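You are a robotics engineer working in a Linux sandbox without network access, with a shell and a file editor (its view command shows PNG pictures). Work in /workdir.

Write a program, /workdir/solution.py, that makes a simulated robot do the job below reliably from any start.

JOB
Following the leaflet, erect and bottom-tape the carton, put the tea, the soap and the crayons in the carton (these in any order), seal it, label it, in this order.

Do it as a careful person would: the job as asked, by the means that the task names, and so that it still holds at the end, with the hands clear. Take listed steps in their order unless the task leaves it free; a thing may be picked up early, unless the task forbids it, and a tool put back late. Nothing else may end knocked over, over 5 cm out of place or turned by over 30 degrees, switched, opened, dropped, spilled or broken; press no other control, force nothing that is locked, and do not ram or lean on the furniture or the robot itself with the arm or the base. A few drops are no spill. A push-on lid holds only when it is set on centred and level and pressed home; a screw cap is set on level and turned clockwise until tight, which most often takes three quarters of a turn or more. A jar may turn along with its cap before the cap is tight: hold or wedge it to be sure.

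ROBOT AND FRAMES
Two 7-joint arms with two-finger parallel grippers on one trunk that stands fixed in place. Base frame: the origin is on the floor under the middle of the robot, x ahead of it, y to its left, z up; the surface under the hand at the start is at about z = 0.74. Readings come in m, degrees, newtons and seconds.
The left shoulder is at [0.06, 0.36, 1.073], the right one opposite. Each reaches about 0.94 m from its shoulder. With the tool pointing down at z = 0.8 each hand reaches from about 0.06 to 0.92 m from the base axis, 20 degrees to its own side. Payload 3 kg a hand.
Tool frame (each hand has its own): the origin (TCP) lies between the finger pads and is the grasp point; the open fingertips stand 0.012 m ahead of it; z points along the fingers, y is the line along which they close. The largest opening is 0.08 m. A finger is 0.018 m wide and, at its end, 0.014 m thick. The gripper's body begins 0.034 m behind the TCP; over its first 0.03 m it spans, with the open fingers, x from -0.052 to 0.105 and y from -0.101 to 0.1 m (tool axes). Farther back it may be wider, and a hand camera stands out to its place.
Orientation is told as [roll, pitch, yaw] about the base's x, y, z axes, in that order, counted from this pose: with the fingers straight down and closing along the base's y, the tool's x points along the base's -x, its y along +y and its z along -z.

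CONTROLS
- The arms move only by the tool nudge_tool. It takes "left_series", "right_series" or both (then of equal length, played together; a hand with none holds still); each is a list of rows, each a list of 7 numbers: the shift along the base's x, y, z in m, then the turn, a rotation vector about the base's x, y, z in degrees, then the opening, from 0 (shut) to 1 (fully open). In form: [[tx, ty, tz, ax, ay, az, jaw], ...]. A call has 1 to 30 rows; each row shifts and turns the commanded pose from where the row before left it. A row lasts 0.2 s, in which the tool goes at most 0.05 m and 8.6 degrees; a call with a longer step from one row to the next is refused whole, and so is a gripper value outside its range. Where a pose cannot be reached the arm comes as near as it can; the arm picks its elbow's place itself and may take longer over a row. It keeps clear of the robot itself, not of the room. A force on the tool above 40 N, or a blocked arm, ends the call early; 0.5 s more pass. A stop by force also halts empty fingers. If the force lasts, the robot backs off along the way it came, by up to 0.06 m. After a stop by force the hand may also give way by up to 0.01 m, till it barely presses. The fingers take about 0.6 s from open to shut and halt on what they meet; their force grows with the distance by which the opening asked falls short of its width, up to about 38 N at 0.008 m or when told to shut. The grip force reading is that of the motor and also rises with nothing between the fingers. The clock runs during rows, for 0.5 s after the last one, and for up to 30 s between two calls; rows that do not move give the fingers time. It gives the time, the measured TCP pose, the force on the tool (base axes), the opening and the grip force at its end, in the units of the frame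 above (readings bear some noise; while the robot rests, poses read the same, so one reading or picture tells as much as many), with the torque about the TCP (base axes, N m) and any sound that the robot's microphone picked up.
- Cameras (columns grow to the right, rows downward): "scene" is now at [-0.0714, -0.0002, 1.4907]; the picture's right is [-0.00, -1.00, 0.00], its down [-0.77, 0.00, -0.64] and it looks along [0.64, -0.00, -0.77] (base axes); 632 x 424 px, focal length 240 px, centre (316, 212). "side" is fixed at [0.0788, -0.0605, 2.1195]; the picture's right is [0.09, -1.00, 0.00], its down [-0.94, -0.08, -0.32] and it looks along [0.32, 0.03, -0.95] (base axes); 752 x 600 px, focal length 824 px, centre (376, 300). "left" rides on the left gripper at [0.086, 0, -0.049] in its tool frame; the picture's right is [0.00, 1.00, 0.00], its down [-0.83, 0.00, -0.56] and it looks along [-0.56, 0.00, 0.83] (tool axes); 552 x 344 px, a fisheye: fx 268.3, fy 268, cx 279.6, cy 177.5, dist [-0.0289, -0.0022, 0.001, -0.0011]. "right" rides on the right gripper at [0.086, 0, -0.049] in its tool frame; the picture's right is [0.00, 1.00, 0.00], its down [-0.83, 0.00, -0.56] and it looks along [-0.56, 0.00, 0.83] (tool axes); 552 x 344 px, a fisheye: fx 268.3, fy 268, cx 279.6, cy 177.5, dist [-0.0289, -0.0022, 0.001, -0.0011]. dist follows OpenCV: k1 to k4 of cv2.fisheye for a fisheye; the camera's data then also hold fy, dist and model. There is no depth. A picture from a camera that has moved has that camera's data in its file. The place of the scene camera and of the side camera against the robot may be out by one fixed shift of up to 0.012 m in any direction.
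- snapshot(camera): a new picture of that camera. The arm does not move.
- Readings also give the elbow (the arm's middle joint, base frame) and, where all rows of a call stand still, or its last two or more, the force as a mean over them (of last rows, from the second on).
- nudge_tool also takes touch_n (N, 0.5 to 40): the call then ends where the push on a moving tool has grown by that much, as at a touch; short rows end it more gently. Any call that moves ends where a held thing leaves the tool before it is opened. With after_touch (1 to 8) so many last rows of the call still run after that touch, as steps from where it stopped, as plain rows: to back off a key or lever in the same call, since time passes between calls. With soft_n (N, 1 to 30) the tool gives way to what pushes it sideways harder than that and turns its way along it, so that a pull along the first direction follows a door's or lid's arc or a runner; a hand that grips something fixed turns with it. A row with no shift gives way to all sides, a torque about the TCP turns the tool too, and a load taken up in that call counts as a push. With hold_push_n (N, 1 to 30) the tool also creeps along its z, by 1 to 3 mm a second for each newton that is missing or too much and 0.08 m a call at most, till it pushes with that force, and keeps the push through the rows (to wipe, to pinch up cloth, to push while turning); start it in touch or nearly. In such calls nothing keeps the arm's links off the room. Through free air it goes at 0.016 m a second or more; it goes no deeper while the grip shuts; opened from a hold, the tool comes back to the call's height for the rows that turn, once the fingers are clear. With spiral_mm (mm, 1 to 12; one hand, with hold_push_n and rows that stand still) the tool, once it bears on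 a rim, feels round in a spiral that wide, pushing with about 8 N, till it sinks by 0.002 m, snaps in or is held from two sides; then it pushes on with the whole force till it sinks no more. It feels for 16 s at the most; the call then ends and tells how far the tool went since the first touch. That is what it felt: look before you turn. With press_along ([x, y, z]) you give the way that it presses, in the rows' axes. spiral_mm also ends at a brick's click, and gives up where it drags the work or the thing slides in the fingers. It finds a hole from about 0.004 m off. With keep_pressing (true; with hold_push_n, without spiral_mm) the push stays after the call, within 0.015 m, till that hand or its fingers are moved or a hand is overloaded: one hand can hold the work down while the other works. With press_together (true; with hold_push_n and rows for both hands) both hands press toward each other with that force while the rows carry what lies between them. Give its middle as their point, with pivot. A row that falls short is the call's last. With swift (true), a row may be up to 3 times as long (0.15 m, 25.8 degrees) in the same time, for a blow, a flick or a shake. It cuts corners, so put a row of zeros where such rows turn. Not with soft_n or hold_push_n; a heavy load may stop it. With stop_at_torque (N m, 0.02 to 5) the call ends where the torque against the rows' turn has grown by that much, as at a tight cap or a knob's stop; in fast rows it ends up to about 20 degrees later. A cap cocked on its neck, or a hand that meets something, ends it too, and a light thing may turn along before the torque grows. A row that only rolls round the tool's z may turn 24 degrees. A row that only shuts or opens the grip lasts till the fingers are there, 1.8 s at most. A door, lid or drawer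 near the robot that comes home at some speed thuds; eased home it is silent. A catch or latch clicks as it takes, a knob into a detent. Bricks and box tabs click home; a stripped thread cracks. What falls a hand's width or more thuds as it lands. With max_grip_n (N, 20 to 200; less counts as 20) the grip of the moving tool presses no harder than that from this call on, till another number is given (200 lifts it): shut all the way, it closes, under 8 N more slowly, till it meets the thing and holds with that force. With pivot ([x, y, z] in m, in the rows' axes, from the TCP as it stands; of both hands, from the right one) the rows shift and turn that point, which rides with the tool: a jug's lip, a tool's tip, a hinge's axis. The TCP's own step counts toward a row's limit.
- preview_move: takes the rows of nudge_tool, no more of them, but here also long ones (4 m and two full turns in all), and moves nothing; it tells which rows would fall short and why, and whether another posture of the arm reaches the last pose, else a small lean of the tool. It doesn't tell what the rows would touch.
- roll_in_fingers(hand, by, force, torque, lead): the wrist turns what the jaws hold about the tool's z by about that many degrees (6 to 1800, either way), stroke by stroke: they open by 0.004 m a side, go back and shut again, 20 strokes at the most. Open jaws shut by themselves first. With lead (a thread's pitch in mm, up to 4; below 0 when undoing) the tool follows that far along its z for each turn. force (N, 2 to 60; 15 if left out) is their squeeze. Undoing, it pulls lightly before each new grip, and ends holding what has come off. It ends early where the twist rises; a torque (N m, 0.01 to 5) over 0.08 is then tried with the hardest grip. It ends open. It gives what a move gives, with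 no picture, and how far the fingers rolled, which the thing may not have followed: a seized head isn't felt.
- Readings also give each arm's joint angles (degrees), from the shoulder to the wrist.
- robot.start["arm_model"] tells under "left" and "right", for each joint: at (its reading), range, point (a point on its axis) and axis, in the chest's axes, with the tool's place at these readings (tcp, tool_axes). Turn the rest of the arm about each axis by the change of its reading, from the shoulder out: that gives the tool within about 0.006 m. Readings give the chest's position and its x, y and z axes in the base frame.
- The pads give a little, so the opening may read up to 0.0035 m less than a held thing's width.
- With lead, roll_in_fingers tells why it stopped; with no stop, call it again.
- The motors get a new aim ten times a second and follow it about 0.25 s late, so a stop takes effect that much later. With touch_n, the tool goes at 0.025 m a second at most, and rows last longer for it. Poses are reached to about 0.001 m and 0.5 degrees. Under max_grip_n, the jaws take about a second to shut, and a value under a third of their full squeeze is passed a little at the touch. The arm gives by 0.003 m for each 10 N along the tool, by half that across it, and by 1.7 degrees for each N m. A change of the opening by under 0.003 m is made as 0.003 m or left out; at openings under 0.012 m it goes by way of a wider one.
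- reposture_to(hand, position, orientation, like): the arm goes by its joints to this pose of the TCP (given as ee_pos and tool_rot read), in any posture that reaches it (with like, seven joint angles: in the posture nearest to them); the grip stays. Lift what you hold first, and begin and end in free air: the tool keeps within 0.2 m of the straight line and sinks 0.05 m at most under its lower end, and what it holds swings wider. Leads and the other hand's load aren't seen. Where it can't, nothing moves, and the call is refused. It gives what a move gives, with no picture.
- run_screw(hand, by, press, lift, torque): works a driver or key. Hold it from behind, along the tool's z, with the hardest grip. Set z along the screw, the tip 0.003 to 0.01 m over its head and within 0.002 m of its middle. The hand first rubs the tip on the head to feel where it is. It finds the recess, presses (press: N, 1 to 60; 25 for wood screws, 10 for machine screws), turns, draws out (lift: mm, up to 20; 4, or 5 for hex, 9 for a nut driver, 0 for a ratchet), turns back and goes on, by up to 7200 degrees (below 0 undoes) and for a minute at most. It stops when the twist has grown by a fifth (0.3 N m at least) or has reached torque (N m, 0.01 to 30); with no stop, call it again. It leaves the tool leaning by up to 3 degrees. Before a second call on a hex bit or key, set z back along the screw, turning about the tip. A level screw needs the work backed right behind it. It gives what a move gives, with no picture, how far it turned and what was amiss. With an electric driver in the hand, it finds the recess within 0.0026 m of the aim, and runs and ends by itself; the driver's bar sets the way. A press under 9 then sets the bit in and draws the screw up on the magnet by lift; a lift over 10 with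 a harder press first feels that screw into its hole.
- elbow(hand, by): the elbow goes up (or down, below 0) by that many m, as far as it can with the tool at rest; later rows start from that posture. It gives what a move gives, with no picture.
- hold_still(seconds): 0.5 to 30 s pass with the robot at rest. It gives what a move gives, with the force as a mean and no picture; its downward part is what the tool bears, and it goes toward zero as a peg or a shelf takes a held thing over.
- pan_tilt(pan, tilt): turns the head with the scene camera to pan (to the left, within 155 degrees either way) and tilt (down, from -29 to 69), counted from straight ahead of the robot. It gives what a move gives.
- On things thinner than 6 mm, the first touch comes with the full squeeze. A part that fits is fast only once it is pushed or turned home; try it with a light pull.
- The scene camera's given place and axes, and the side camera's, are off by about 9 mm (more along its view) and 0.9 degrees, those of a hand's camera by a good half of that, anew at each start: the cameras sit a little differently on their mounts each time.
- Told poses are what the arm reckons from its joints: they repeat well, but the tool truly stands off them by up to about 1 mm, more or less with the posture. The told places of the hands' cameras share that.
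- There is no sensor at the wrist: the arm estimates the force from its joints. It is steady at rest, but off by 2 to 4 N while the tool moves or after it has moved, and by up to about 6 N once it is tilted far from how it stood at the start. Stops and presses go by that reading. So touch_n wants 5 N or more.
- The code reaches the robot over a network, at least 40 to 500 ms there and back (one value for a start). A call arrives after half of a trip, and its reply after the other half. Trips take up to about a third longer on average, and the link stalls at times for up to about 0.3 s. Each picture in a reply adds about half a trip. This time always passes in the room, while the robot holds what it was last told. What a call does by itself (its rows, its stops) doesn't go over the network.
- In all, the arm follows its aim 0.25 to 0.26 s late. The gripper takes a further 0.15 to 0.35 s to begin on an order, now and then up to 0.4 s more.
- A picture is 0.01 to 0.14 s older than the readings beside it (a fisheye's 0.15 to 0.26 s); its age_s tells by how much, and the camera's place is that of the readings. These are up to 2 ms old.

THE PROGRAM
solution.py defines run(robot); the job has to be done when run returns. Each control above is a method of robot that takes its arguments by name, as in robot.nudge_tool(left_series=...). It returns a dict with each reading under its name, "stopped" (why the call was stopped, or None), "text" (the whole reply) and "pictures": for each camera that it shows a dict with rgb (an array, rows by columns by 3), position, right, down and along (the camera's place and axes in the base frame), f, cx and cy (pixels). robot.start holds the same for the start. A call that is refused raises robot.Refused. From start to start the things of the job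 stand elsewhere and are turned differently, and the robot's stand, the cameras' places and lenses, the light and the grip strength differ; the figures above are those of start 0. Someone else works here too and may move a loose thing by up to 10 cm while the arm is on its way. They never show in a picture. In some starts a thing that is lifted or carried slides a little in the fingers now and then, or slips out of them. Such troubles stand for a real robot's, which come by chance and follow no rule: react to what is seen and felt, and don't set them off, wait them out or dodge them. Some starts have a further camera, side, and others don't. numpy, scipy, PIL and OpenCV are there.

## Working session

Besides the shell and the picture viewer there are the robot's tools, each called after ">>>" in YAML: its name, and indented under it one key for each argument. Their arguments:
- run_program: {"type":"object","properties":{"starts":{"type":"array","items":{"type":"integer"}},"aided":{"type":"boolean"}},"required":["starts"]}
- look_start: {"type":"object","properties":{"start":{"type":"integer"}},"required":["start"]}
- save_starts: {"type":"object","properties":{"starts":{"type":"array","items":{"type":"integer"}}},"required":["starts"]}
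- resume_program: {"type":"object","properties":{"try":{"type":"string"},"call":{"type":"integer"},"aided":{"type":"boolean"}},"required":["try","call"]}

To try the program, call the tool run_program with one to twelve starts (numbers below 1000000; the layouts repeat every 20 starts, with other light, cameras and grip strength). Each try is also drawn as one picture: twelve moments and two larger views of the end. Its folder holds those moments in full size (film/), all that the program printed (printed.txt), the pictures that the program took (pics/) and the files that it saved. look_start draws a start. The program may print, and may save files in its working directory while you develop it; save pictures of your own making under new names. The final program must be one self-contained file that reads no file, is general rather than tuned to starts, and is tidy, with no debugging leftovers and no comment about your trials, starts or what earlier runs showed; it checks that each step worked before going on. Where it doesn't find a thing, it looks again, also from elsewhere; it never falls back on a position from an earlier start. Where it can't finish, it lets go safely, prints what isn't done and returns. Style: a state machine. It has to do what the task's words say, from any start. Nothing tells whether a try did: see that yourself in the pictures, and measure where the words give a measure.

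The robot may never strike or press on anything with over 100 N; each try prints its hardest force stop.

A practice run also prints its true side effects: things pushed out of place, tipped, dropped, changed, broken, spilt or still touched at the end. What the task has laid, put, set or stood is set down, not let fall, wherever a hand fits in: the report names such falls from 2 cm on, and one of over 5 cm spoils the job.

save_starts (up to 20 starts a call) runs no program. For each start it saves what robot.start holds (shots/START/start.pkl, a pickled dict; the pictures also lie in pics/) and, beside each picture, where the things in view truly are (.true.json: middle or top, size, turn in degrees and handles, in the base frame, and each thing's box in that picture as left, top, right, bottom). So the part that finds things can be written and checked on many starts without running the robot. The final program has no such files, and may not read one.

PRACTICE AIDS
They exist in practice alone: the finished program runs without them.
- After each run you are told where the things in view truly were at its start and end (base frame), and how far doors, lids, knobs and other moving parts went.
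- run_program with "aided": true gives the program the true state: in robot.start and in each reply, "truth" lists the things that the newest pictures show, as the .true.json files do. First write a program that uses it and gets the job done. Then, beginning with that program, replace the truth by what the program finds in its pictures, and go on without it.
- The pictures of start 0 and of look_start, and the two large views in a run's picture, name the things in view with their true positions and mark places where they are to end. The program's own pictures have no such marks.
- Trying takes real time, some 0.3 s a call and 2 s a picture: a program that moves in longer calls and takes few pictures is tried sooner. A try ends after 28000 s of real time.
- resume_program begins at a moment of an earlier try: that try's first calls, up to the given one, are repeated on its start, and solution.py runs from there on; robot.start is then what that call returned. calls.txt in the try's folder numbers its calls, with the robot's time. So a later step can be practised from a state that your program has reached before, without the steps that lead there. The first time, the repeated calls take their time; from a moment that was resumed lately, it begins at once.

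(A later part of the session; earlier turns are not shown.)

```bash
cd /workdir; cat src/c_plan.py; cat B; cat dev/h_log.py dev/h_truth.py
```

```text
# ---------------------------------------------------------------------------- hand poses of the steps
# flat: the folded carton's middle, heading from its short panel to its long one; the bottom flaps are
# on its right. box: the standing carton's middle, heading along the seam; the front wall is on its left.

def pinning(flat, height):
    """The left fingertips on the short panel of the flat carton."""
    return touching(flat(-0.105, 0, height), leaning(flat.a, 33, True), 0.7, (-0.008, 0, 0.012))


def lifting_flap(flat, angle, radius):
    """One right pad against the edge of the long bottom flap, which has risen by angle."""
    tilt = np.interp(angle, (25, 65), (15, 25))
    edge = flat(0.049, -0.051 - radius * cos(angle), 0.009 + radius * sin(angle))
    return touching(edge, tool_axes(flat.n * sin(tilt) - UP * cos(tilt), flat.a), 0.75, (0, 0.03, 0.005))


def opening(stand, skew):
    """The right hand holds the standing tube by its back flap; a left finger swings the short wall out to skew."""
    box = stand.moved(by=90 - skew / 2)
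    wall, flap = level(box.heading + skew), UP * cos(28) - box.n * sin(28)
    corner = box(0.1) - 0.07 * wall
    pushed = corner + 0.115 * wall + 0.004 * level(box.heading + skew - 90) + 0.155 * UP
    held = corner - 0.08 * box.a - 0.002 * box.n + (RIM['bottom'] + 0.003) * UP + 0.047 * flap
    return (touching(pushed, leaning(-stand.n, 78, True), 1.0, (0, -0.04, 0.011)),
            Pose(held, tool_axes(-flap, -box.a), 0.0))


def squeezing(box, start_skew, skew, gap=0.0):
    """Shut fingertips on the tube's two sharp corners, as far apart as these are at skew."""
    line = unit(LENGTH * box.a + WIDTH * level(box.heading + start_skew))
    half = np.linalg.norm(0.2 * X + 0.14 * level(skew)) / 2 + 0.001 + gap
    facing = level(heading_of(line) + np.interp(skew, (110, 160), (0, 20)))
    return tuple(touching(box(up=0.15) + s * half * line, leaning(-s * facing, 80, True), 0.0) for s in (1, -1))


def holding_front_flap(box, skew, flaps, end):
    fold = turn(box.a * flaps[2])
    return Pose(box(up=RIM[end]) + WIDTH / 2 * level(box.heading + skew) + 0.056 * fold @ UP, fold @ leaning(box.a, 0))


def spreading(box, rim, side, angle, lever):
    """Shut fingertips inside a long flap that leans outward by angle."""
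    radius = np.interp(angle, (80, 100), (lever, 0.044))
    point = box(0, side * (0.069 + radius * sin(angle)), rim + radius * cos(angle))
    R = leaning(-side * box.n, np.interp(angle, (30, 80), (20, 0)))
    return touching(point, R, 0.0, (0.008 * np.clip((90 - angle) / 10, -1, 1), 0, 0.012))


def folding_end(box, rim, end, angle, radius, inward=-0.003):
    """Shut right fingertips on top of the edge of a short flap (end: 1 far, -1 near), folded in by angle."""
    ahead = end * (0.098 - radius * sin(angle) + 0.002 * cos(angle) - inward)
    return touching(box(ahead, 0.005, rim - 0.004 + radius * cos(angle) + CARD * sin(angle)), leaning(box.n, 0), 0.0)


def holding_ends(box, rim, depth):
    """The open right fingers on both short flaps."""
    return touching(box(0, -0.045, rim - depth), leaning(box.n, 0), 1.0)


def folding_side(box, rim, side, angle):
    """Shut fingertips outside a long flap that is folded in by angle."""
    radius, tilt = np.interp(angle, (-30, 50), (0.066, 0.05)), np.interp(angle, (-70, -40, 0, 60), (70, 82, 70, 62))
    point = box(0, side * (0.07 - radius * sin(angle) + CARD * cos(angle)), rim + radius * cos(angle) + CARD * sin(angle))
    part = (-0.008 * np.clip((angle + tilt - 90) / 20, -1, 1), 0, 0.012)
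    return touching(point, leaning(-side * box.n, tilt, True), 0.0, part)


def beside_flap(box, rim, side, angle):
    return folding_side(box, rim, side, angle).shifted(side * 0.025 * box.n)


def holding_seam(box, rim, depth):
    """The right fingers on both long flaps at the far end."""
    return touching(box(0.062, 0, rim + CARD - depth), leaning(level(box.heading + 140), 30), 0.9, (0.006, 0, 0.012))


def holding_lid(box, rim, depth):
    """The right fingers on the near right corner of the shut flaps."""
    return touching(box(-0.06, -0.045, rim + CARD - depth), leaning(box.n, 20), 0.3, (0.008, 0, 0.012))


# The roller's way as (ahead, height over the rim, the gun's dip, share of the twist). On a wall the hand is
# twisted against the handle, which turns a little between the pads and so presses the roller on like a spring.
# Raising the gun at the far wall brings the blade to the tape.
TAPE_START = ((-0.125, 0.09, 96, 0), (-0.125, -0.049, 96, 0))
TAPE_NEAR = ((-0.108, -0.044, 96, 0), (-0.108, -0.036, 96, 0.7), (-0.108, 0.003, 96, 0.7))
TAPE_CORNER = ((-0.108, 0.007, 98, 0.1), (-0.106, 0.018, 100, 0), (-0.1, 0.027, 102, 0), (-0.092, 0.026, 103, 0))
TAPE_LAND = ((-0.091, 0.013, 103, 0), (-0.045, 0.013, 112, 0))
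TAPE_TOP = ((-0.02, 0.013, 102, 0), (0.0, 0.013, 90, 0), (0.05, 0.012, 70, 0), (0.1, 0.009, 55, 0))
TAPE_FAR = ((0.107, 0.012, 50, 0), (0.119, 0.012, 40, 0), (0.122, -0.003, 32, 0), (0.114, -0.005, 32, 0),
            (0.114, -0.012, 32, -1), (0.114, -0.044, 34, -1))
TAPE_CUT = tuple((np.interp(dip, (52, 70), (0.114, 0.121)), -0.044, dip, -1) for dip in range(46, 71, 4))
TAPE_END = ((0.135, -0.04, 60, 0), (0.135, 0.08, 80, 0))


def taping(box, rim, way, slip=(0, 0, 0), twist=10, skew=90):
    """The left hand's poses that take the gun's roller along a way. slip: how the gun has moved between the pads."""
    poses = []
    for ahead, height, dip, share in way:
        axle = level(box.heading + np.interp(abs(ahead), (0.09, 0.105), (90, skew)))     # parallel to the wall, or the roller would skid
        nose = -cos(dip) * np.cross(axle, UP) - sin(dip) * UP
        grip = box(ahead, 0, rim + height) - np.stack([nose, np.cross(axle, nose), axle], 1) @ ROLLER
        R = tool_axes(-axle, nose) @ turn(UP * share * twist) @ turn(Y * slip[2])
        poses.append(touching(grip, R, None, (slip[0], 0, slip[1])))
    return poses


def gripping_gun(gun, rolled=0.0):
    """The left hand on the handle of the gun, which lies on the table or is rolled up on the rim of its roll."""
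    rim, roll = gun(0.046, 0.061), turn(-rolled * gun.a)
    return Pose(rim + roll @ (gun(*GUN_GRIP) - rim), roll @ tool_axes(-UP, gun.a))


def clamping(box, side, turned, gap, lift=0.0):
    """Open fingertips gap off a long wall of the carton, which is turned by 0 to 180 from bottom up to upright."""
    slant = np.interp(turned, (0, 180), (35, -25))
    low = 0.105 if turned < 90 else RIM['bottom'] + CARD - 0.105
    height = 0.18 * sin(turned) + low * abs(cos(turned)) ** 1.5 + lift
    point = box(0, side * ((WIDTH + CARD) / 2 + gap + 0.008 * abs(sin(slant))), height)
    return touching(point, turn(box.n * turned) @ leaning(-side * box.n, 90 - slant), 1.0)


def pushing(box, rim, side, gap):
    """Open fingertips gap off a long wall of the carton."""
    return touching(box(0, side * ((WIDTH + CARD) / 2 + gap), rim - 0.028), leaning(-side * box.n, 50), 1.0, (-0.008, 0, 0.012))


# The hand does not fit into the carton. So a low thing that goes on its floor is taken at one end and
# aslant, and hangs down to the floor when the hand stands upright; the crayons go on the soap.
Style = namedtuple('Style', 'off_centre tilt over_top')
MOVING = Style(0, 0, -0.004), Style(0.015, 25, -0.004)
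PACKING = {'tea': Style(0.014, 0, 0.003), 'soap': Style(0.037, 23, 0.005), 'crayons': Style(0.006, 0, 0.002)}
BERTHS = {'tea': (-0.04, 180), 'soap': (0.018, 0), 'crayons': (0.035, 0)}       # the hand's place along the carton, and its yaw


def packing_style(name, size):
    return PACKING[name] if size == GOODS[name] else Style(0.006 if name == 'tea' else 0, 0, 0.002)


def gripping_good(spot, size, style):
    return Pose(spot(-style.off_centre, 0, size[2] + style.over_top), leaning(spot.a, style.tilt), (size[1] + 0.016) / 0.08)


def holding_label(label, ahead, height, jaw=None):
    """The right hand from behind and left of the label, which slopes down and ahead from between its fingers."""
    return Pose(label(ahead, 0.004, height), tool_axes(unit(label.a - UP) - label.n, -label.n), jaw)


def label_place(box):
    return box.moved(0, WIDTH / 4 - 0.001, 180)


def laying_label(label, lid, laid):
    """The right hand's pose when that much of the label's length lies on the lid."""
    free = (LABEL[0] - 0.008 - laid) * cos(45)
    return holding_label(label, LABEL[0] / 2 - laid - free, lid + free)


def pressing_label(label, ahead, left, height):
    return touching(label(ahead, left, height), leaning(label.n, 45), 0.0, (0.008, 0, 0.012))


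# ---------------------------------------------------------------------------- room and reach

class Block:
    """The room that a thing takes; its near face may lean back by slope."""

    def __init__(self, spot, size, slope=0.0):
        self.spot, self.size, self.slope = spot, size, slope

    def gap(self, balls):
        """How far the nearest of some balls (x, y, z, radius) keeps off."""
        a, n, z = np.moveaxis(self.spot.local(balls[..., :3]), -1, 0)
        length, width, height = self.size
        front = (self.slope * z - a - length / 2) / np.hypot(1, self.slope)
        out = np.stack([np.maximum(front, a - length / 2), abs(n) - width / 2, z - height])
        return (np.linalg.norm(np.maximum(out, 0), axis=0) + np.minimum(out.max(0), 0) - balls[..., 3]).min(-1)


def gun_blocks(gun):
    return [Block(gun.moved(-0.08, -0.016), (0.14, 0.024, 0.042)), Block(gun.moved(0.046, 0.008), (0.105, 0.11, 0.058)),
            Block(gun.moved(0.125, -0.04), (0.06, 0.05, 0.058))]


def carton_blocks(box):
    """The upright carton, its long flaps spread."""
    return [Block(box, (0.21, 0.15, 0.175)), Block(box, (0.2, 0.28, 0.135))]


GUN_BALLS = ((-0.108, 0, 0, 0.016), (0.168, 0.037, 0, 0.027))


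def hand_balls(pose, load=()):
    """The hand as balls (x, y, z, radius)."""
    half = 0.04 * (pose.jaw or 0)
    balls = [(0, y, z, r) for y in np.linspace(-0.08, 0.08, 7) for z, r in ((-0.056, 0.023), (-0.087, 0.026), (-0.135, 0.022))]
    balls += [(-0.032, 0, -0.063, 0.027), (0.09, 0, -0.068, 0.022), (0, 0, -0.15, 0.046), (0, 0, -0.235, 0.05)]
    balls += [(0, s * (half + y), z, r) for s in (1, -1) for y, z, r in ((0.007, 0.004, 0.008), (0.016, -0.022, 0.011))]
    balls = np.array(balls + list(load))
    return np.c_[pose.p + balls[:, :3] @ pose.R.T, balls[:, 3]]


def sheet(spot, length, width, height=0.0, spacing=0.06):
    """Points (balls without size) all over a level rectangle."""
    points = product(*(np.linspace(-side / 2, side / 2, int(side / spacing) + 2) for side in (length, width)))
    return np.array([(*spot(a, n, height), 0) for a, n in points])


def spread_over(places, balls):
    """A copy of the balls for each of the places."""
    return np.c_[places, np.zeros(len(places))][:, None] + balls


def cheapest(choices):
    """Of tuples that begin with a cost, the rest of the cheapest."""
    return min(choices, key=lambda choice: choice[0])[1:]


def cramped(gap):
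    return np.maximum(1 - gap / 0.04, 0) ** 4


def awkward(p, R):
    """What it costs, counted as lost room, for the right hand to come down to a pose."""
    return 0.008 * np.maximum(strain('right', p, R), strain('right', p + 0.28 * UP, R)) ** 4


class Layout:
    """What stands where on the table, and the choice of places to work in."""

    def __init__(self, table, leaflet, label, gun, goods):
        self.table, self.gun, self.label, self.goods = table, gun, label, goods
        self.leaflet = Block(leaflet, LEAFLET, LEAFLET_SLOPE)
        self.work = self.stand = self.swept = self.open_carton = None

    def fixed_blocks(self):
        return [self.leaflet, Block(self.label.moved(0.026), FEEDER), Block(self.label, (*LABEL, FEEDER[2]))]

    def blocks(self, without=None):
        return (self.fixed_blocks() + gun_blocks(self.gun) + (carton_blocks(self.open_carton) if self.open_carton else [])
                + [good for name, good in self.goods.items() if name != without])

    def gap(self, balls, without=None):
        return np.min([block.gap(balls) for block in self.blocks(without)], 0)

    def places(self):
        places = np.array([(x, y, 0) for x in np.arange(0.34, 0.66, 0.01) for y in np.arange(-0.06, 0.35, 0.01)])
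        if self.table.margin(places).max() < 0.1:
            raise Trouble('there is no place to work on the table')
        return places[self.table.margin(places) > 0.09]

    def place_costs(self, places, empty_handed, with_gun, card, footprint):
        """How cramped some steps, given about the base's axis, are at each place; and the room that they sweep."""
        low = np.vstack([card] + [hand_balls(pose) for _, pose in empty_handed])
        swept = np.vstack([low] + [hand_balls(pose, GUN_BALLS if hand == 'left' else ()) for hand, pose in with_gun])
        gaps = [block.gap(spread_over(places, swept)) for block in self.fixed_blocks()]
        gaps += [block.gap(spread_over(places, low)) for block in gun_blocks(self.gun)]
        gaps.append(self.table.margin(spread_over(places, footprint)).min(1) + 0.01)
        strains = [strain(hand, places + pose.p, pose.R) ** 4 for hand, pose in empty_handed + with_gun]
        return sum(map(cramped, gaps)) + sum(strains), swept

    def work_costs(self, places, heading):
        box = Spot(0, 0, heading)
        poses = [(h, clamping(box, s, turned, 0.02)) for h, s in SIDE.items() for turned in (0, 30, 90, 150, 180)]
        poses += [(h, beside_flap(box, rim, s, angle)) for h, s in SIDE.items() for rim, angle in zip(RIM.values(), (-55, -80))]
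        poses.append(('right', folding_end(box, RIM['bottom'], 1, 0, FLAP)))
        with_gun = [('left', pose) for rim in RIM.values() for pose in taping(box, rim, TAPE_START + TAPE_FAR[2::3] + TAPE_CUT[-1:] + TAPE_END[:1])]
        with_gun.append(('right', holding_seam(box, RIM['top'], 0)))
        corners = [clamping(box, side, turned, -0.012).p + turn(box.n * turned) @ (end * LENGTH / 2 * box.a + up * UP)
                   for turned, side, end, up in product(range(0, 181, 15), (1, -1), (1, -1), (-0.105, 0.07))]
        card = np.vstack([sheet(box, 0.21, 0.27, 0.09), np.c_[corners, np.zeros(len(corners))]])
        return self.place_costs(places, poses, with_gun, card, sheet(box, LENGTH, WIDTH))

    def stand_costs(self, places, flat):
        stand = Spot(0, 0, 0)
        lying, tube = stand.moved(by=-90), stand.moved(by=72)
        pairs = [(pinning(lying, 0.01), lifting_flap(lying, 0, 0.08)), opening(stand, 0), opening(stand, 90),
                 squeezing(tube, 36, 36, 0.03), squeezing(tube, 36, 130)]
        card = np.vstack([sheet(Spot(0, 0, flat.heading).toward(lying, share), *FLAT) for share in np.linspace(0, 1, 13)])
        return self.place_costs(places, [item for pair in pairs for item in zip(HANDS, pair)], [], card, sheet(stand, 0.24, 0.1))

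    def choose_places(self, flat):
        """Where to open the carton (stand) and where to do the rest (work): with most room and reach, and leaving room for the goods."""
< truncated lines 284-324 >
        return [name for name, good in self.goods.items() if good.gap(self.swept) < 0.02]

    def best_grip(self, name, styles, spot=None):
        """Of some ways to grip a good, from either end, the first with room for the hand: its pose, the good's spot and that room."""
        choices = []
        for rank, (style, by) in enumerate(product(styles, (0, 180))):
            turned = (spot or self.goods[name].spot).moved(by=by)
            pose = gripping_good(turned, self.goods[name].size, style)
            room = self.gap(np.vstack([hand_balls(pose), hand_balls(pose.raised(0.1))]), name)
            room = min(room, 0.008) - awkward(pose.p, pose.R)
            choices.append((1e-4 * (rank // 2) + 5e-6 * abs(wrap(turned.heading - 50)) - room, pose, turned, room))
        return cheapest(choices)

    def free_place(self, name):
        """A spot for a good, out of the way of the work and with room to take it up again; and that room."""
        good = self.goods[name]
        places = np.array([(x, y, 0) for x in np.arange(0.25, 0.85, 0.01) for y in np.arange(-0.6, 0.4, 0.01)])
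        low = self.swept[self.swept[:, 2] - self.swept[:, 3] < TABLE + good.size[2] + 0.025]
        work_gap = (np.linalg.norm(places[:, None, :2] - low[:, :2], axis=2) - low[:, 3]).min(1) - 0.055
        choices = []
        for heading in range(-30, 121, 30):
            spot = Spot(0, 0, heading)
            body = spread_over(places, sheet(spot, *good.size[:2]))
            poses = [gripping_good(spot, good.size, style) for style in (MOVING[0], packing_style(name, good.size))]
            hands = spread_over(places, np.vstack([*map(hand_balls, poses)]))
            room = np.min([work_gap - 0.02, self.gap(body, name), self.table.margin(body).min(1) - 0.01, self.gap(hands, name) + 0.01,
                           *[block.gap(hands) + 0.01 for block in carton_blocks(self.work)]], 0)
            cost = (-np.minimum(room, 0.03) + 3 * sum(awkward(places + pose.p, pose.R) for pose in poses)
                    + 0.01 * np.linalg.norm((places - good.spot.origin)[:, :2], axis=1))
            choices.append((cost.min(), Spot(*places[cost.argmin(), :2], heading), room[cost.argmin()]))
        return cheapest(choices)

    def best_drag(self, name):
        """Shut fingertips on top of a good, and the shift that slides it to where it can be gripped."""
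        good, shifts = self.goods[name], []
        for distance, heading in product((0.02, 0.04, 0.06), range(0, 360, 30)):
            shift = distance * level(heading)
            spot = Spot(*(good.spot.origin + shift)[:2], good.spot.heading)
            body = np.vstack([sheet(good.spot.toward(spot, share), *good.size[:2], spacing=0.015) for share in (0.5, 1)])
            room = min(self.best_grip(name, MOVING, spot)[2], self.gap(body, name) + 0.005, self.table.margin(spot.origin) - 0.025)
            shifts.append((0.01 * distance - room, shift))
        poses = [touching(good.spot(up=good.size[2]), leaning(level(yaw), 0), 0.0) for yaw in range(-60, 151, 15)]
        return max(poses, key=lambda pose: self.gap(hand_balls(pose), name) - awkward(pose.p, pose.R)), *cheapest(shifts)
#!/usr/bin/env python3
"""B [truth] [stop=a,b] [resume=RUN@CALL] [extra=file] | B final"""
import sys, glob, pickle
a = dict((x.split('=') + [''])[:2] for x in sys.argv[1:])
s = '\n\n\n'.join(open(f).read().strip('\n') for f in sorted(glob.glob('/workdir/src/*.py'))) + '\n'
if 'final' not in a:
    res = None
    if 'resume' in a:
        r, c = a['resume'].split('@'); st = pickle.load(open(glob.glob(f'/workdir/runs/{int(r.split("_")[0]):03d}_start{(r+"_*").split("_")[1]}/states.pkl')[0], 'rb'))[int(c)]
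        if 'state' in a: st[0]['state'] = a['state']
        res = (int(c), pickle.dumps(st))
    s += f"\nTRUTH = {'truth' in a}; STOP = {a.get('stop', '').split(',')}; RESUME = {res!r}\n"
    s += open('/workdir/dev/h_log.py').read() + open('/workdir/dev/h_truth.py').read()
    if 'extra' in a: s += open(a['extra']).read()
open('/workdir/solution.py', 'w').write(s); compile(s, 'solution.py', 'exec')


# ==== dev harness: log + record
import sys as _sys, pickle as _pickle, traceback as _tb, time as _time
_LOG = open('log.txt', 'w'); _T = {}; _N = [0]; _REC = []
def log(*a): print(*a, file=_LOG, flush=True)
def _where():
    f = _sys._getframe(2)
    while f and not f.f_code.co_qualname.startswith(('Job', 'Eyes')): f = f.f_back
    return f'{f.f_code.co_name}+{f.f_lineno - f.f_code.co_firstlineno}' if f else ''
_call = Arms.call
def _logged(self, control, **k):
    _N[0] += 1
    err = None
    try: _call(self, control, **k)
    except Trouble as e: err = e
    except Exception as e: log(_N[0], _where(), control, 'REFUSED', e); raise
    r = self.reading; f = lambda h: ','.join(str(int(round(v))) for v in r[h + '_wrist_force'])
    hs = [h for h in HANDS if h + '_series' in k] or HANDS
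    log(_N[0], _where(), control[:5], f"t{r['time_s']:.0f}", *[f"{h[0].upper()} F{f(h)} w{r[h + '_width'] * 1000:.1f} q" + ','.join(str(int(v)) for v in r[h + '_joint angles']) for h in hs],
        *[l[:150] for l in r['text'].splitlines() if l.startswith('heard') or 'out of reach' in l], r['stopped'] or '')
    if err: raise err
Arms.call = _logged
class _Spy:
    def __init__(s, robot): s.r = robot
    def __getattr__(s, n): return getattr(s.r, n)
    def snapshot(s, camera):
        _N[0] += 1; r = s.r.snapshot(camera=camera); r['pictures'][camera].update(call=_N[0], camera=camera)
        for t in _things(r): _T[t['name']] = dict(t, call=_N[0])
        return r
def _things(r):
    t = r.get('truth') or []
    return t['things'] if isinstance(t, dict) else t
def _plain(v):
    if isinstance(v, Spot): return ('Spot', v.x, v.y, v.heading)
    if isinstance(v, Carton): return ('Carton', *map(_plain, v))
    if isinstance(v, Layout): return ('Layout', {k: _plain(x) for k, x in vars(v).items()})
    if isinstance(v, Block): return ('Block', _plain(v.spot), v.size, v.slope)
    if isinstance(v, Table): return ('Table', v.corners)
    if isinstance(v, Pose): return ('Pose', *v)
    if type(v) is dict: return {k: _plain(x) for k, x in v.items()}
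    if type(v) in (list, tuple): return type(v)(map(_plain, v))
    return v
def _rich(v):
    if type(v) is tuple and v and isinstance(v[0], str) and v[0] in ('Spot', 'Carton', 'Block', 'Pose'): return globals()[v[0]](*map(_rich, v[1:]))
    if type(v) is tuple and v and isinstance(v[0], str) and v[0] == 'Layout':
        L = Layout.__new__(Layout); vars(L).update(_rich(v[1])); return L
    if type(v) is tuple and v and isinstance(v[0], str) and v[0] == 'Table':
        L = Table.__new__(Table); L.corners = v[1]; return L
    if type(v) is dict: return {k: _rich(x) for k, x in v.items()}
    if type(v) in (list, tuple): return type(v)(map(_rich, v))
    return v
_STATES = {}
def _enter(job, name):
    log(f'== {name} @{_N[0]}')
    _STATES[_N[0]] = ({k: _plain(v) for k, v in vars(job).items() if k not in ('arms', 'eyes')} | {'state': name}, _plain(job.arms.aim),
                      {k: _plain(v) for k, v in vars(job.eyes).items() if k not in ('arms', 'robot', 'pictures')})
    _STATES[_N[0]] = _pickle.loads(_pickle.dumps(_STATES[_N[0]]))
    _pickle.dump(_STATES, open('states.pkl', 'wb'))
def _wrap_state(name):
    inner = getattr(Job, name)
    def outer(self, *a, **k):
        if self.state == name and not a: 
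            _enter(self, name)
            if name in STOP and _N[0] > _N0[0]: raise SystemExit
        return inner(self, *a, **k)
    setattr(Job, name, outer)
_N0 = [0]
def run(robot):
    for n, v in list(vars(Job).items()):
        if callable(v) and not n.startswith('_') and n != 'run': _wrap_state(n)
    for t in _things(robot.start): _T[t['name']] = dict(t, call=0)
    job = Job(_Spy(robot)); t0 = _time.time()
    if RESUME:
        _N[0] = _N0[0] = RESUME[0]; j, aim, e = _rich(_pickle.loads(RESUME[1])); vars(job).update(j); vars(job.eyes).update(e); job.arms.aim = aim
    try: job.run()
    except SystemExit: print('stopped at', job.state)
    except Exception: log(_tb.format_exc()); print(_N[0], job.state, _tb.format_exc().splitlines()[-1][:200])
    log('real', round(_time.time() - t0), 'cpu', round(_time.process_time()))


# ==== dev harness: truth instead of vision
def _true_carton(T, end):
    w = {k: np.array(T[f'carton {k} wall']['centre']) for k in ('left', 'right', 'back') if f'carton {k} wall' in T}
    k = next(iter(w)); t = T[f'carton {k} wall']; th = t['now'] if k != 'back' else 180 - t['now']; yc = -unit(np.array(t['axis']))
    if 'left' in w and 'right' in w: xc = unit(w['right'] - w['left'])
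    else:
        n = [n for n in T if n.startswith(('carton front', 'carton back')) and 'flap' in n][0]
        xc = unit(np.array(T[n]['axis'])) * (1 if ('back' in n) == ('bottom' in n) else -1)
    zc = np.cross(xc, yc); s = cos(th) * xc + sin(th) * zc
    m = np.mean([w[k] + {'left': 0.1 * xc, 'right': -0.1 * xc, 'back': -0.07 * s}[k] for k in w], 0)
    names = ('right', 'left', 'front', 'back') if end == 'bottom' else ('left', 'right', 'front', 'back')
    return Carton(Spot(m[0], m[1], heading_of(-xc if end == 'bottom' else xc)), th if end == 'bottom' else 180 - th,
                  tuple(T.get(f'carton {n} {end} flap', {}).get('now') for n in names), end)
def _true(kind, T, *a):
    S = lambda n, d=0: Spot(*T[n]['centre'][:2], T[n]['yaw'] + d)
    if kind == 'carton': return _true_carton(T, a[-1].end)
    if kind == 'good': return S(a[0], 90)
    if kind == 'gun': return S('red tape gun')
    if kind == 'slip':
        g = T['red tape gun']; c, h = ((np.array(v) - a[0].p) @ a[0].R for v in (g['centre'], g['handles'][0]))
        p = np.degrees(np.arctan2(c[2] - h[2], c[0] - h[0])); return tuple(round(float(v), 4) for v in (c[0] + GUN_GRIP[0] * cos(p), c[2] + GUN_GRIP[0] * sin(p), p))
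    if kind == 'label': return S('return waybill', 90)
    if kind == 'flat':
        if 'carton left wall' in T and 'carton back wall' in T:
            l, b = (np.array(T[f'carton {k} wall']['centre']) for k in ('left', 'back')); return Spot(*b[:2], heading_of(b - l)).moved(-0.069)
        return Spot(*T['carton inside']['top'][:2], T['carton inside']['yaw']).moved(0.071, 0.044)
def _table_from_scene(p):
    xs = np.arange(0.15, 1.25, 0.005); ys = np.arange(-0.8, 0.9, 0.005)
    P = np.stack(list(np.meshgrid(xs, ys, indexing='ij')) + [np.full((len(xs), len(ys)), 0.74)], -1); d = P - p['position']
    uv = (np.stack([d @ p['right'], d @ p['down']], -1) / (d @ p['along'])[..., None] * p['f'] + (p['cx'], p['cy'])).astype(np.float32)
    im = cv2.remap(cv2.GaussianBlur(p['rgb'], (0, 0), 0.7), uv[..., 0], uv[..., 1], 1).astype(float) + 1
    L = np.log(im); c = np.stack([L[..., 0] - L[..., 1], L[..., 2] - L[..., 1], L[..., 1] * 0.12], -1)
    s = c[60:130, 100:290].reshape(-1, 3)[::7]; s = s[s[:, 1] < -0.04]
    ref = s[np.argmax((np.linalg.norm(s[:, None] - s[None], axis=2) < 0.02).sum(1))]
    m = cv2.morphologyEx((np.linalg.norm(c - ref, axis=2) < 0.05).astype(np.uint8), cv2.MORPH_OPEN, np.ones((4, 4)))
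    n, lab, st, _ = cv2.connectedComponentsWithStats(m); keep = [k for k in range(1, n) if st[k, 4] > 300 and (lab[60:130, 100:290] == k).any()]
    h = cv2.boxPoints(cv2.minAreaRect(P[np.isin(lab, keep)][:, :2].astype(np.float32))).astype(float)
    return h if cv2.contourArea(h.astype(np.float32), True) > 0 else h[::-1]
_LEAF = {(0.69, -0.245): (0.865, 0.2, 0), (0.541, -0.24): (0.765, 0.065, 2.0), (0.513, -0.205): (0.79, 0.12, -12), (0.565, -0.19): (0.88, 0.16, 2), (0.602, -0.144): (0.89, 0.19, 1), (0.615, -0.24): (0.91, 0.16, 2), (0.505, -0.139): (0.81, 0.11, -2), (0.566, -0.345): (0.82, 0.0, 0), (0.538, -0.064): (0.83, 0.19, -16), (0.655, -0.103): (0.84, 0.09, 0), (0.665, -0.24): (0.95, 0.05, 3), (0.586, -0.089): (0.829, 0.289, -18.0), (0.664, -0.109): (0.92, 0.25, -11), (0.59, -0.257): (0.84, 0.02, 0), (0.583, -0.201): (0.808, 0.236, 7.0), (0.504, -0.304): (0.907, 0.011, 8.0), (0.507, -0.213): (0.722, 0.163, -6.0), (0.632, -0.262): (0.806, 0.083, -7.0), (0.496, -0.146): (0.8, 0.15, 9)}
def _record(kind, pics, args, T, result=None):
    _REC.append(dict(kind=kind, pics=[{k: v for k, v in p.items() if k != 'rgb'} for p in pics], args=_plain(args), T=dict(T), result=_plain(result)))
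    _pickle.dump(_REC, open('rec.pkl', 'wb'))
_LAST = [[], None]; _DBG = []
_develop = Eyes.develop
def _dev(self, snaps): _LAST[0] = [p for _, p in snaps]; _record('look', _LAST[0], (), {}); return _develop(self, snaps)
Eyes.develop = _dev
_fit = Shape.fit
def _f(self, *a):
    r = _fit(self, *a); _DBG.append((*self.dbg, bool(r))); return r
Shape.fit = _f
_share = Eyes.share
def _s(self, colour, points):
    r = _share(self, colour, points); log('   share', _sys._getframe(1).f_code.co_name, colour, round(float(r), 3)); return r
Eyes.share = _s
def _watch(method, kind):
    inner = getattr(Eyes, method)
    def outer(self, *a):
        _DBG.clear(); hand = self.arms.pose('left')
        try: r = inner(self, *a)
        except Trouble: log('   see', kind, 'FAILED', _DBG); raise
        T = {n: t for n, t in _T.items() if t['call'] >= _LAST[0][0]['call']}
        a = (hand,) if kind == 'slip' else a[:1] if kind == 'carton' else a
        if kind == 'mounts': _record(kind, _LAST[0], (), T); log('   see survey', _DBG); return r
        _record(kind, _LAST[0], a, T, r if kind != 'inplace' else bool(r))
        V = lambda v: vec(*v.box, v.skew, *[np.nan if f is None else f for f in v.flaps]) if isinstance(v, Carton) else vec(*v.spot) if isinstance(v, Block) else vec(*v)
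        F = lambda v: ' '.join('%.0f' % x if abs(x) > 9 else '%.1f' % x for x in np.r_[v[:2] * 1000, v[2:]])
        try: e = V(r) - V(_true(kind, T, *a)); e[2] = wrap(e[2], 180); err = ('ERR ' if (abs(e[:3]) > (0.004, 0.004, 2.5)).any() or (abs(e[3:]) > 8).any() else 'err ') + F(e)
        except Exception: err = ''
        log('   see', kind, a[0] if kind in ('good', 'inplace') else '', bool(r) if kind == 'inplace' else F(V(r)), getattr(r, 'size', '') if kind == 'good' else '', err, *_DBG)
        return r
    setattr(Eyes, method, outer)
for _m, _k in dict(flat='flat', carton='carton', good='good', gun='gun', label='label', gun_slip='slip', survey='mounts', good_in_place='inplace').items(): _watch(_m, _k)
_print = print
def print(*a, **k):
    _print(*a, **k)
    if 'file' not in k: log('!!', *a)
_tape = Job.tape
def _tape2(self):
    inner = self.arms.move; out = []
    def move(hand, *p, **k):
        h0 = len(self.arms.heard); inner(hand, *p, **k)
        if hand == 'left' and _T and _sys._getframe(1).f_code.co_name == 'roll':
            self.arms.robot.snapshot(camera='left'); g = _T['red tape gun']; c, h = (self.carton.box.local(np.array(v)) for v in (g['centre'], g['handles'][0]))
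            log('   roller', round(1000 * (c[1] - 1.52 * (h - c)[1] + 0.077 * self.arms.aim['left'].R[:, 1] @ self.carton.box.n)))
    self.arms.move = move
    try: return _tape(self)
    finally: del self.arms.move
Job.tape = _tape2
```

```bash
cd /workdir; sed -n 282,326p src/c_plan.py; cat L T S; cat dev/ed.py dev/rec.py dev/vd.py dev/v11.py; ls runs | tail -40; df -h /workdir | tail -1
```

```text
    def choose_places(self, flat):
        """Where to open the carton (stand) and where to do the rest (work): with most room and reach, and leaving room for the goods."""
        places = self.places()
        distance = np.linalg.norm((places - flat.origin)[:, :2], axis=1)
        headings = np.arange(-45, 6, 5)
        work_costs, work_swept = zip(*[self.work_costs(places, heading) for heading in headings])
        work_costs = np.array(work_costs) + 2 * distance ** 2 + 0.002 * abs(headings)[:, None]
        stand_costs, stand_swept = self.stand_costs(places, flat)
        for _ in range(8):
            turned, work = np.unravel_index(work_costs.argmin(), work_costs.shape)
            work = places[work]
            stand = places[np.argmin(stand_costs + 0.2 * distance + 0.4 * np.linalg.norm(places - work, axis=1))]
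            self.work, self.stand = Spot(*work[:2], headings[turned]), Spot(*stand[:2], 0)
            slide = [sheet(flat.toward(Spot(*stand[:2], flat.heading), share), *FLAT) for share in (0, 0.5)]
            slide += [sheet(self.stand.moved(by=50).toward(self.work, share), 0.24, 0.18) for share in (0, 0.5, 1)]
            self.swept = np.vstack([work_swept[turned] + (*work, 0), stand_swept + (*stand, 0)] + slide)
            if self.room_for_goods():
                return
            work_costs[:, places[:, 1] < work[1] + 0.03] += 3
            stand_costs[places[:, 1] < stand[1] + 0.03] += 1

    def labelling_place(self, box):
        """Where the sealed carton leaves room at the feeder and both hands reach its lid."""
        places, spot, lid = self.places(), Spot(0, 0, box.heading), RIM['top'] + CARD
        label = label_place(spot)
        poses = [('right', laying_label(label, lid, 0.02)), ('left', pressing_label(label, 0.04, -0.012, lid))]
        costs, _ = self.place_costs(places, poses, [], *[sheet(spot, LENGTH, WIDTH)] * 2)
        at_feeder = np.vstack([hand_balls(holding_label(self.label, ahead, FEEDER[2])) for ahead in (-0.08, -0.04)])
        costs += cramped(Block(spot, (LENGTH, WIDTH, lid)).gap(spread_over(-places, at_feeder)))
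        x, y, _ = places[np.argmin(costs + 0.5 * np.linalg.norm((places - box.origin)[:, :2], axis=1))]
        return Spot(x, y, box.heading)

    def room_for_goods(self):
        trial = copy(self)
        trial.goods = dict(self.goods)
        for name in self.in_the_way():
            spot, room = trial.free_place(name)
            trial.goods[name] = Block(spot, self.goods[name].size)
            if room < 0.012:
                return False
        return True

    def in_the_way(self):
        return [name for name, good in self.goods.items() if good.gap(self.swept) < 0.02]

#!/bin/bash
# L [run-glob] [from-call] : log without joint angles (Q=1 keeps them)
d=$(ls -d /workdir/runs/${1:-*}* | sort -V | tail -1); echo $d
awk -v f=${2:-0} -v t=${3:-9999} '/^[0-9]+ /{n=$1} n>=f && n<=t' $d/log.txt | grep -v '^  File\|^    \|^Trace' | sed -E "s/ nudge//; $( [ -z "$Q" ] && echo 's/ q[-0-9,]+//g')" | cut -c1-190
#!/bin/bash
# T run : tape logs, one line per taping: force x,z, sounds, [roller's lateral offset]
for d in /workdir/runs/$1*; do awk -v d=${d##*start} '/^== /{if(on)print s; on=($2=="tape"); s=d $3} on&&/see slip/{s=s" "$3","$4","$5} on&&/roller/{s=s"["$2"]"} on&&/ L F/&&!/ R F/{match($0,/F[-0-9,]+/); split(substr($0,RSTART+1,RLENGTH-1),F,","); f=F[1]","F[3]; h=""; if(match($0,/heard: [a-z, ]+/)){h=substr($0,RSTART+7,RLENGTH-7); gsub(/rip,? ?/,"r",h); gsub(/snap,? ?/,"S",h)}; if($2!~/roll/)s=s" p"F[3] h; else s=s " " f h; if($0~/stopped/)s=s" STOP"} END{if(on)print s}' $d/log.txt; done
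#!/bin/bash
# S run : states, troubles and vision errors per start
for d in /workdir/runs/$1*; do echo "# $(basename $d) $(tail -1 $d/log.txt): $(grep '^==' $d/log.txt | grep -v 'inspect\|check_\|survey' | awk '{n=split($2,a,"_"); printf "%s ", substr(a[1],1,n>1?1:3) substr(a[2],1,3)}')"; awk '/^[0-9]+ /{n=$1} /ERR|FAILED|^!!|REFUSED xx/{print "  " n, $0} /share (taped|labelled|gun_in|flat_in)/{s=s" "substr($2,1,1) sprintf("%d",$4*100)} /share holds/&&$4>0.003{s=s" "substr($3,1,2) sprintf("%d",$4*100)} END{print "  " s}' $d/log.txt | cut -c1-170; done
def sub(f,*pairs):
    f='/workdir/'+f; s=open(f).read()
    for a,b in zip(pairs[::2],pairs[1::2]):
        assert s.count(a)==1,(f,a,s.count(a)); s=s.replace(a,b)
    open(f,'w').write(s)
import pickle, glob, json, numpy as np, cv2
from PIL import Image
def records(run, kind=None):
    """records of a run with their pictures loaded"""
    out = []
    for d in sorted(glob.glob(f'/workdir/runs/{run}')):
        try: R = pickle.load(open(d + '/rec.pkl', 'rb'))
        except FileNotFoundError: continue
        files = {c: [(f, np.array(json.load(open(f))['position'])) for f in sorted(glob.glob(d + f'/pics/*_{c}.json'), key=lambda f: int(f.split('/')[-1].split('_')[0])) if "/000_" not in f] for c in ('left', 'right', 'scene')}
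        at = {c: 0 for c in files}; seen = {}
        for r in R:
            for p in r['pics']:
                c = p['camera']
                if p['call'] not in seen:
                    while np.abs(files[c][at[c]][1] - p.get('told', p)['position']).max() > 1e-3: at[c] += 1
                    seen[p['call']] = files[c][at[c]][0][:-4] + 'png'; at[c] += 1
                p['file'] = seen[p['call']]
            r['run'] = d.split('/')[-1]
            if kind in (None, r['kind']):
                for p in r['pics']:
                    p['rgb'] = np.array(Image.open(p['file']).convert('RGB'))
                    for k in ('position', 'right', 'down', 'along', 'dist'): p[k] = np.array(p.get(k, 0))
                out.append(r)
    return out
from st import *; import st, time, cam; from rec import records
np.set_printoptions(linewidth=200,suppress=True,precision=2)
M=pickle.load(open('/workdir/dev/mounts.pkl','rb'))
def mounts(run):
    if run not in M:
        R=records(run,'mounts')
        if not R: return M[[k for k in M if k.split('_')[1]==run.split('_')[1]][0]]
        M[run]=fit_mounts([(p['camera'],p) for p in R[0]['pics']]); pickle.dump(M,open('/workdir/dev/mounts.pkl','wb'))
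    return M[run]
_TC={}
def pics(r):
    run=r['run']
    if run not in _TC:
        R=records(run,'mounts') or records('*_'+run.split('_')[1],'mounts'); _TC[run]={h:table_colour([p for p in R[0]['pics'] if p['camera']==h]) for h in HANDS}
    P=[Picture(p,mounts(run)[p['camera']],_TC[run][p['camera']]) for p in r['pics']]
    for a,p in zip(P,r['pics']): a.rgb=p['rgb']
    return P
def outlines(faces, count):
    shares = np.arange(count)[:, None] / count
    return (faces[:, :, None] * (1 - shares) + np.roll(faces, -1, 1)[:, :, None] * shares).reshape(len(faces), -1, 3)
def draw(p,F,im=None,s=2,size=280,col=(0,255,255)):
    im=(255*(p.rgb/255.)**0.7).astype(np.uint8) if im is None else np.dstack([np.uint8(np.clip(im,0,1)*255)]*3)
    im=cv2.resize(im,None,fx=s,fy=s,interpolation=cv2.INTER_CUBIC); O=outlines(F,14).reshape(-1,3); uv=(p.project(O[p.sees(O,F)])+0.5)*s-0.5
    if col:
        for u in uv: cv2.circle(im,tuple(np.round(u).astype(int)),1,col,-1)
    c=(uv.min(0)+uv.max(0))/2; return cv2.getRectSubPix(im,(int(size*s),int(size*s)),tuple(map(float,np.round(c)+0.5)))
from vd import *
import json; from PIL import Image
fs=sorted(glob.glob('../runs/076*/pics/*_left.png'),key=lambda f:int(f.split('/')[-1].split('_')[0]))
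S=states('076_start75'); e=S[423][2]; out=[]
print([f.split('/')[-1] for f in fs])
for f in fs[-14:][0:5:2]:
    t=json.load(open(f[:-3]+'json')); t['rgb']=np.array(Image.open(f).convert('RGB'))
    for k in ('position','right','down','along','dist'): t[k]=np.array(t[k])
    t.update(position=vec(0.086,0,-0.049),right=Y,down=vec(-0.827,0,-0.562),along=vec(-0.562,0,0.827))
    p=Picture(t,e['mounts']['left'],e['colours']['left']); print(p.eye*1000)
    G=grid(np.arange(-0.02,0.14,0.0004),np.arange(-0.09,0.05,0.0004),-0.026)
    a=np.uint8(255*(p.at(t['rgb'],G)/255)**0.7); b=np.dstack([np.uint8(255*p.at(m,G)) for m in (p.tinted('red'),p.tinted('tape'),np.float32(ramp(p.colour[...,0]-p.colour[...,1],0,0.6)))])
    for im in a,b: im[::50,::2]=255; im[::2,25::50]=255
    out.append(np.vstack([a,b]))
cv2.imwrite('/tmp/a.png',np.hstack(out)[...,::-1])
064_start24
064_start26
064_start28
064_start29
064_start31
064_start33
064_start35
064_start37
064_start39
065_start0
066_start0
067_start10
068_start40
068_start41
068_start44
068_start51
069_start44
070_start40
070_start41
070_start42
070_start44
070_start46
070_start51
071_start40
072_start40
073_start60
073_start61
073_start62
073_start63
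073_start65
073_start66
073_start68
073_start71
073_start72
073_start75
073_start77
073_start79
074_start75
075_start75
076_start75
/dev/vda        252G  3.0G   79G   4% /
```

```bash
cd /workdir; bash T 076; bash T 073 | cut -c1-260
```

```text
75@423 0.3,-2.2,-2.1 4,-10[-9] -5,-10r[-20] 4,-9[-20] p-10 p-6 p3 p5 p6 2,4[-22] 2,6S 3,2[-23] 9,-8 8,-8[-27] 10,-10[-30] 11,-10[-29] 12,-8[-29] 10,-9[-29] 11,-4[-26] 13,-1[-26] 13,0[-27] 4,-9[-26]
60@199 1.2,0.0,-0.9 -2,-3 -11,-2rr -4,-4 p-3 p-1 p5r -2,4r -4,5rrrrr -4,4rr 4,-2rr 4,-2r 4,-6S -1,-4
60@450 1.1,0.1,-0.9 -2,-3 -11,-1rSrr -4,-4r p-3 p-2 p3 p6 -3,7r -3,8rrr -4,4r 4,-4r 3,-3r 2,-5S -2,-4
60@518 1.0,0.1,-0.4 -3,-3 -9,-1rr -3,-3 p-3 p-3 p5r p8 -4,6r -4,8rrrr -5,6r 1,-2r 2,-1r 2,-5SrSrSrSr -1,-4
61@233 2.0,1.3,-0.1 0,-2 -8,0rr -1,-4 p-4 p-2 p2 p7 0,5r -2,6rrrrr -3,6rr 5,-3r 6,-2r 6,-5S 0,-5
61@466 1.0,2.0,-0.1 0,-3 -9,-3rSrr 0,-3 p-3 p-3 p3r p5 p8 -2,3r -2,10rrrr -2,8r 7,-2r 5,-3r 4,-4Sr 1,-5S
61@539 0.4,1.0,0.2 -1,-3 -9,-3rSrr -2,-5 p-4 p-1 p3r p7 -2,5r -2,8rrrrr -4,8r 8,-3rr 5,-3rSr 6,-4S 1,-3
62@233 -1.0,0.3,0.1 0,-2 -6,-3rr -1,-2 p-2 p7r 0,4r -2,10rrrr 0,6r 3,-2rr 3,-2r 2,-2S 0,-2
62@462 0.0,0.0,-0.2 0,-1 -7,-3rSrr 1,-2 p-2 p5r -1,6r -1,9rrrr 1,6rr 3,-1r 3,-2 4,-3S 0,-3
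62@531 0.2,0.0,-0.2 1,-2 -6,-3rSr 0,-2 p-2 p4Sr p7 1,4r 0,10rrrr 0,5rr 4,-1r 3,-2 2,-3S 1,-2
63@220 -0.9,0.0,-0.6 4,0 -4,0rr 4,1 p2 p9r 2,7r 2,10rrrrr 3,9rr 10,-2rr 7,0r 8,-3S 4,0
63@451 -1.1,-1.2,1.9 3,0 -5,1r -2,0 p-1 p1 p5 2,2 STOP
63@525 -1.5,1.0,2.3 4,-1 -6,2rSrr 1,0 p2 p9 4,7rr 4,10r 2,9S 29,25 2,-2 STOP
65@213 -0.2,1.0,0.0 2,-2 -6,-1rr 1,-1r p-1 p7 2,4r 1,9rrrrr 0,6rr 6,1rr 5,-1r 8,-1S 3,-1
65@442 -0.2,1.5,0.0 0,-1 -7,-1rSrr 1,-2 p0 p3r p6 0,7r -1,10rrrr 0,8r 7,0rr 8,0r 4,-2 8,-1S 1,-3
65@512 -0.7,2.5,0.6 2,-3 -6,-3rSrr 2,-3 p-2 p5r p7 0,7r -2,10rrrr 0,6r 5,-1rr 6,-2rSr 5,-3S 1,-2
66@194 -3.0,-2.5,2.5 -3,-3 -8,-5rr -4,-5 p-5 p5r p4 p4 p4 p5r -3,-1r -1,20rrrr -3,8r 0,-3 -2,-4 -2,-4S -2,-4
66@271 -0.6,-3.2,1.0 -3,-4 -8,-6rr -3,-5 p-5 p5r p5 -4,4r -4,8rrrr -2,4rr 1,-4r -1,-3 0,-4 2,-3S -2,-4
68@221 0.8,2.0,-0.1 1,-5 -5,-6rr 0,-6 p-6 p1r p4 p5 3,-1r 0,9rrr 1,3rr 5,-4r 3,-4 4,-5S 1,-5
68@455 1.0,3.2,-0.1 0,-4 -4,-5rr 2,-4 p-4 p-1 p4r p4 p5 p5 1,1r 0,6rrrr 1,2rr 4,-5r 4,-4 4,-5S 2,-6
71@257 0.2,0.2,-0.6 -1,-5 -7,-6rr -2,-6 p-6 p3r p4 p7 -1,4r -2,9rrrrr -2,6rr 5,-5rr 5,-4r 4,-6S 1,-6
71@507 0.8,0.1,-0.8 1,-4 -7,-7rSr -1,-5 p-4 p2Sr p6 -1,5r -3,8rrrrr -1,6r 6,-4r 4,-3r 5,-6Sr 1,-6S
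71@576 0.2,-0.6,-0.6 2,-5 -8,-7rSr -2,-5 p-4 p3Sr p6 -1,4 -1,9r -2,4S 6,-5rrr 4,-4r 4,-7SrS 2,-5
72@220 -0.1,1.1,-0.6 2,-2 -8,-4rr 2,-4 p-4 p1r p5 p5 0,7r -1,10rrrrr 0,7rr 8,-2r 6,-3r 8,-3S 1,-4
72@515 0.1,0.3,0.0 2,-2 -8,-2rSrr 2,-2 p-2 p0 p5r p6 0,5r 0,11rrrrr 0,6r 7,-2r 7,-2r 6,-3SrSrSrSr 2,-4
72@584 0.1,0.8,0.6 2,-3 -8,-3rSrr 0,-3 p-3 p-2 p4r p7 0,5r 0,8rrrrr -1,6rr 7,-2r 6,-2rSr 6,-5S 2,-5
75@220 -0.5,2.0,0.1 3,-8 -4,-10rr 2,-11 p-9 p0r p3 p4 p6 1,2r 1,8rrrrr 2,2rr 8,-8r 9,-8r 9,-10S 2,-9
75@423 -0.4,-0.2,-1.0 3,-8 -5,-7rSr 3,-9 p-8 p-4 p2 p6 2,2 4,6S 2,4 11,-9 8,-7 10,-10 12,-8 11,-8 12,-4 13,-3 14,-2 16,4 5,-10
75@497 0.2,-0.9,-1.2 4,-9 -3,-10rSr 3,-9 p-9 p-2 p3 p6 3,2 0,6S 1,3 10,-8 8,-9 7,-12 11,-8 11,-8 10,-6 12,-4 14,0 14,4 3,-10
75@572 -0.9,1.8,0.1 4,-8 -5,-11rSrr 3,-8 p-7 p-4r p2 p6 3,3r 3,8rrrrr 2,2rr 7,-6rr 8,-6Sr 8,-8S 5,-10
77@220 0.5,0.0,-0.2 -9,-3 -16,-2rr -5,-4 p-3 p-1 p4r p6 -9,6r -9,10rrrrr -9,6rr -2,-1r -2,-2r -1,-3S -8,-1
77@473 1.2,-0.5,-1.1 -7,-2 -17,-1rSrr -7,-3 p-3 p-3 p4 p5 -7,6r -9,10rrrrr -10,9r -1,-2r 0,-4r -1,-4S -7,-3
77@544 0.1,0.5,0.1 -8,-3 -16,-2rSrr -9,-4 p-4 p-1 p4r p7 -9,6r -10,10rrrrrr -10,6r 0,-1r 0,-2r -2,-2SrSrS -8,-4
79@217 -0.5,0.9,-0.2 13,0 STOP
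79@273 -1.3,13,0.4
79@317 -0.6,1.0,0.1 10,1 STOP
79@386 0.9,1.5,-0.6 10,-1 STOP
79@442 -2.0,2.0,1.0 1,-4 -8,-6rr 0,-2 p-3 p4r p6 -1,4r -1,8rrrr 0,6rr 6,-2rr 6,-2r 5,-4 7,-4S 1,-4
79@702 0.4,1.1,-0.8 0,-4 -6,-4rSrr 0,-4 p-4 p0 p5r p7 0,7r 1,8rrrrr -1,6r 8,-2rr 7,-2r 6,-4 6,-2S 0,-5
79@775 -0.3,0.3,-0.4 0,-3 -6,-3rSrr -1,-4 p-3 p0 p5r -1,5r 0,7rrr -2,4r 5,-2rr 7,-2r 6,-5S 1,-6
```

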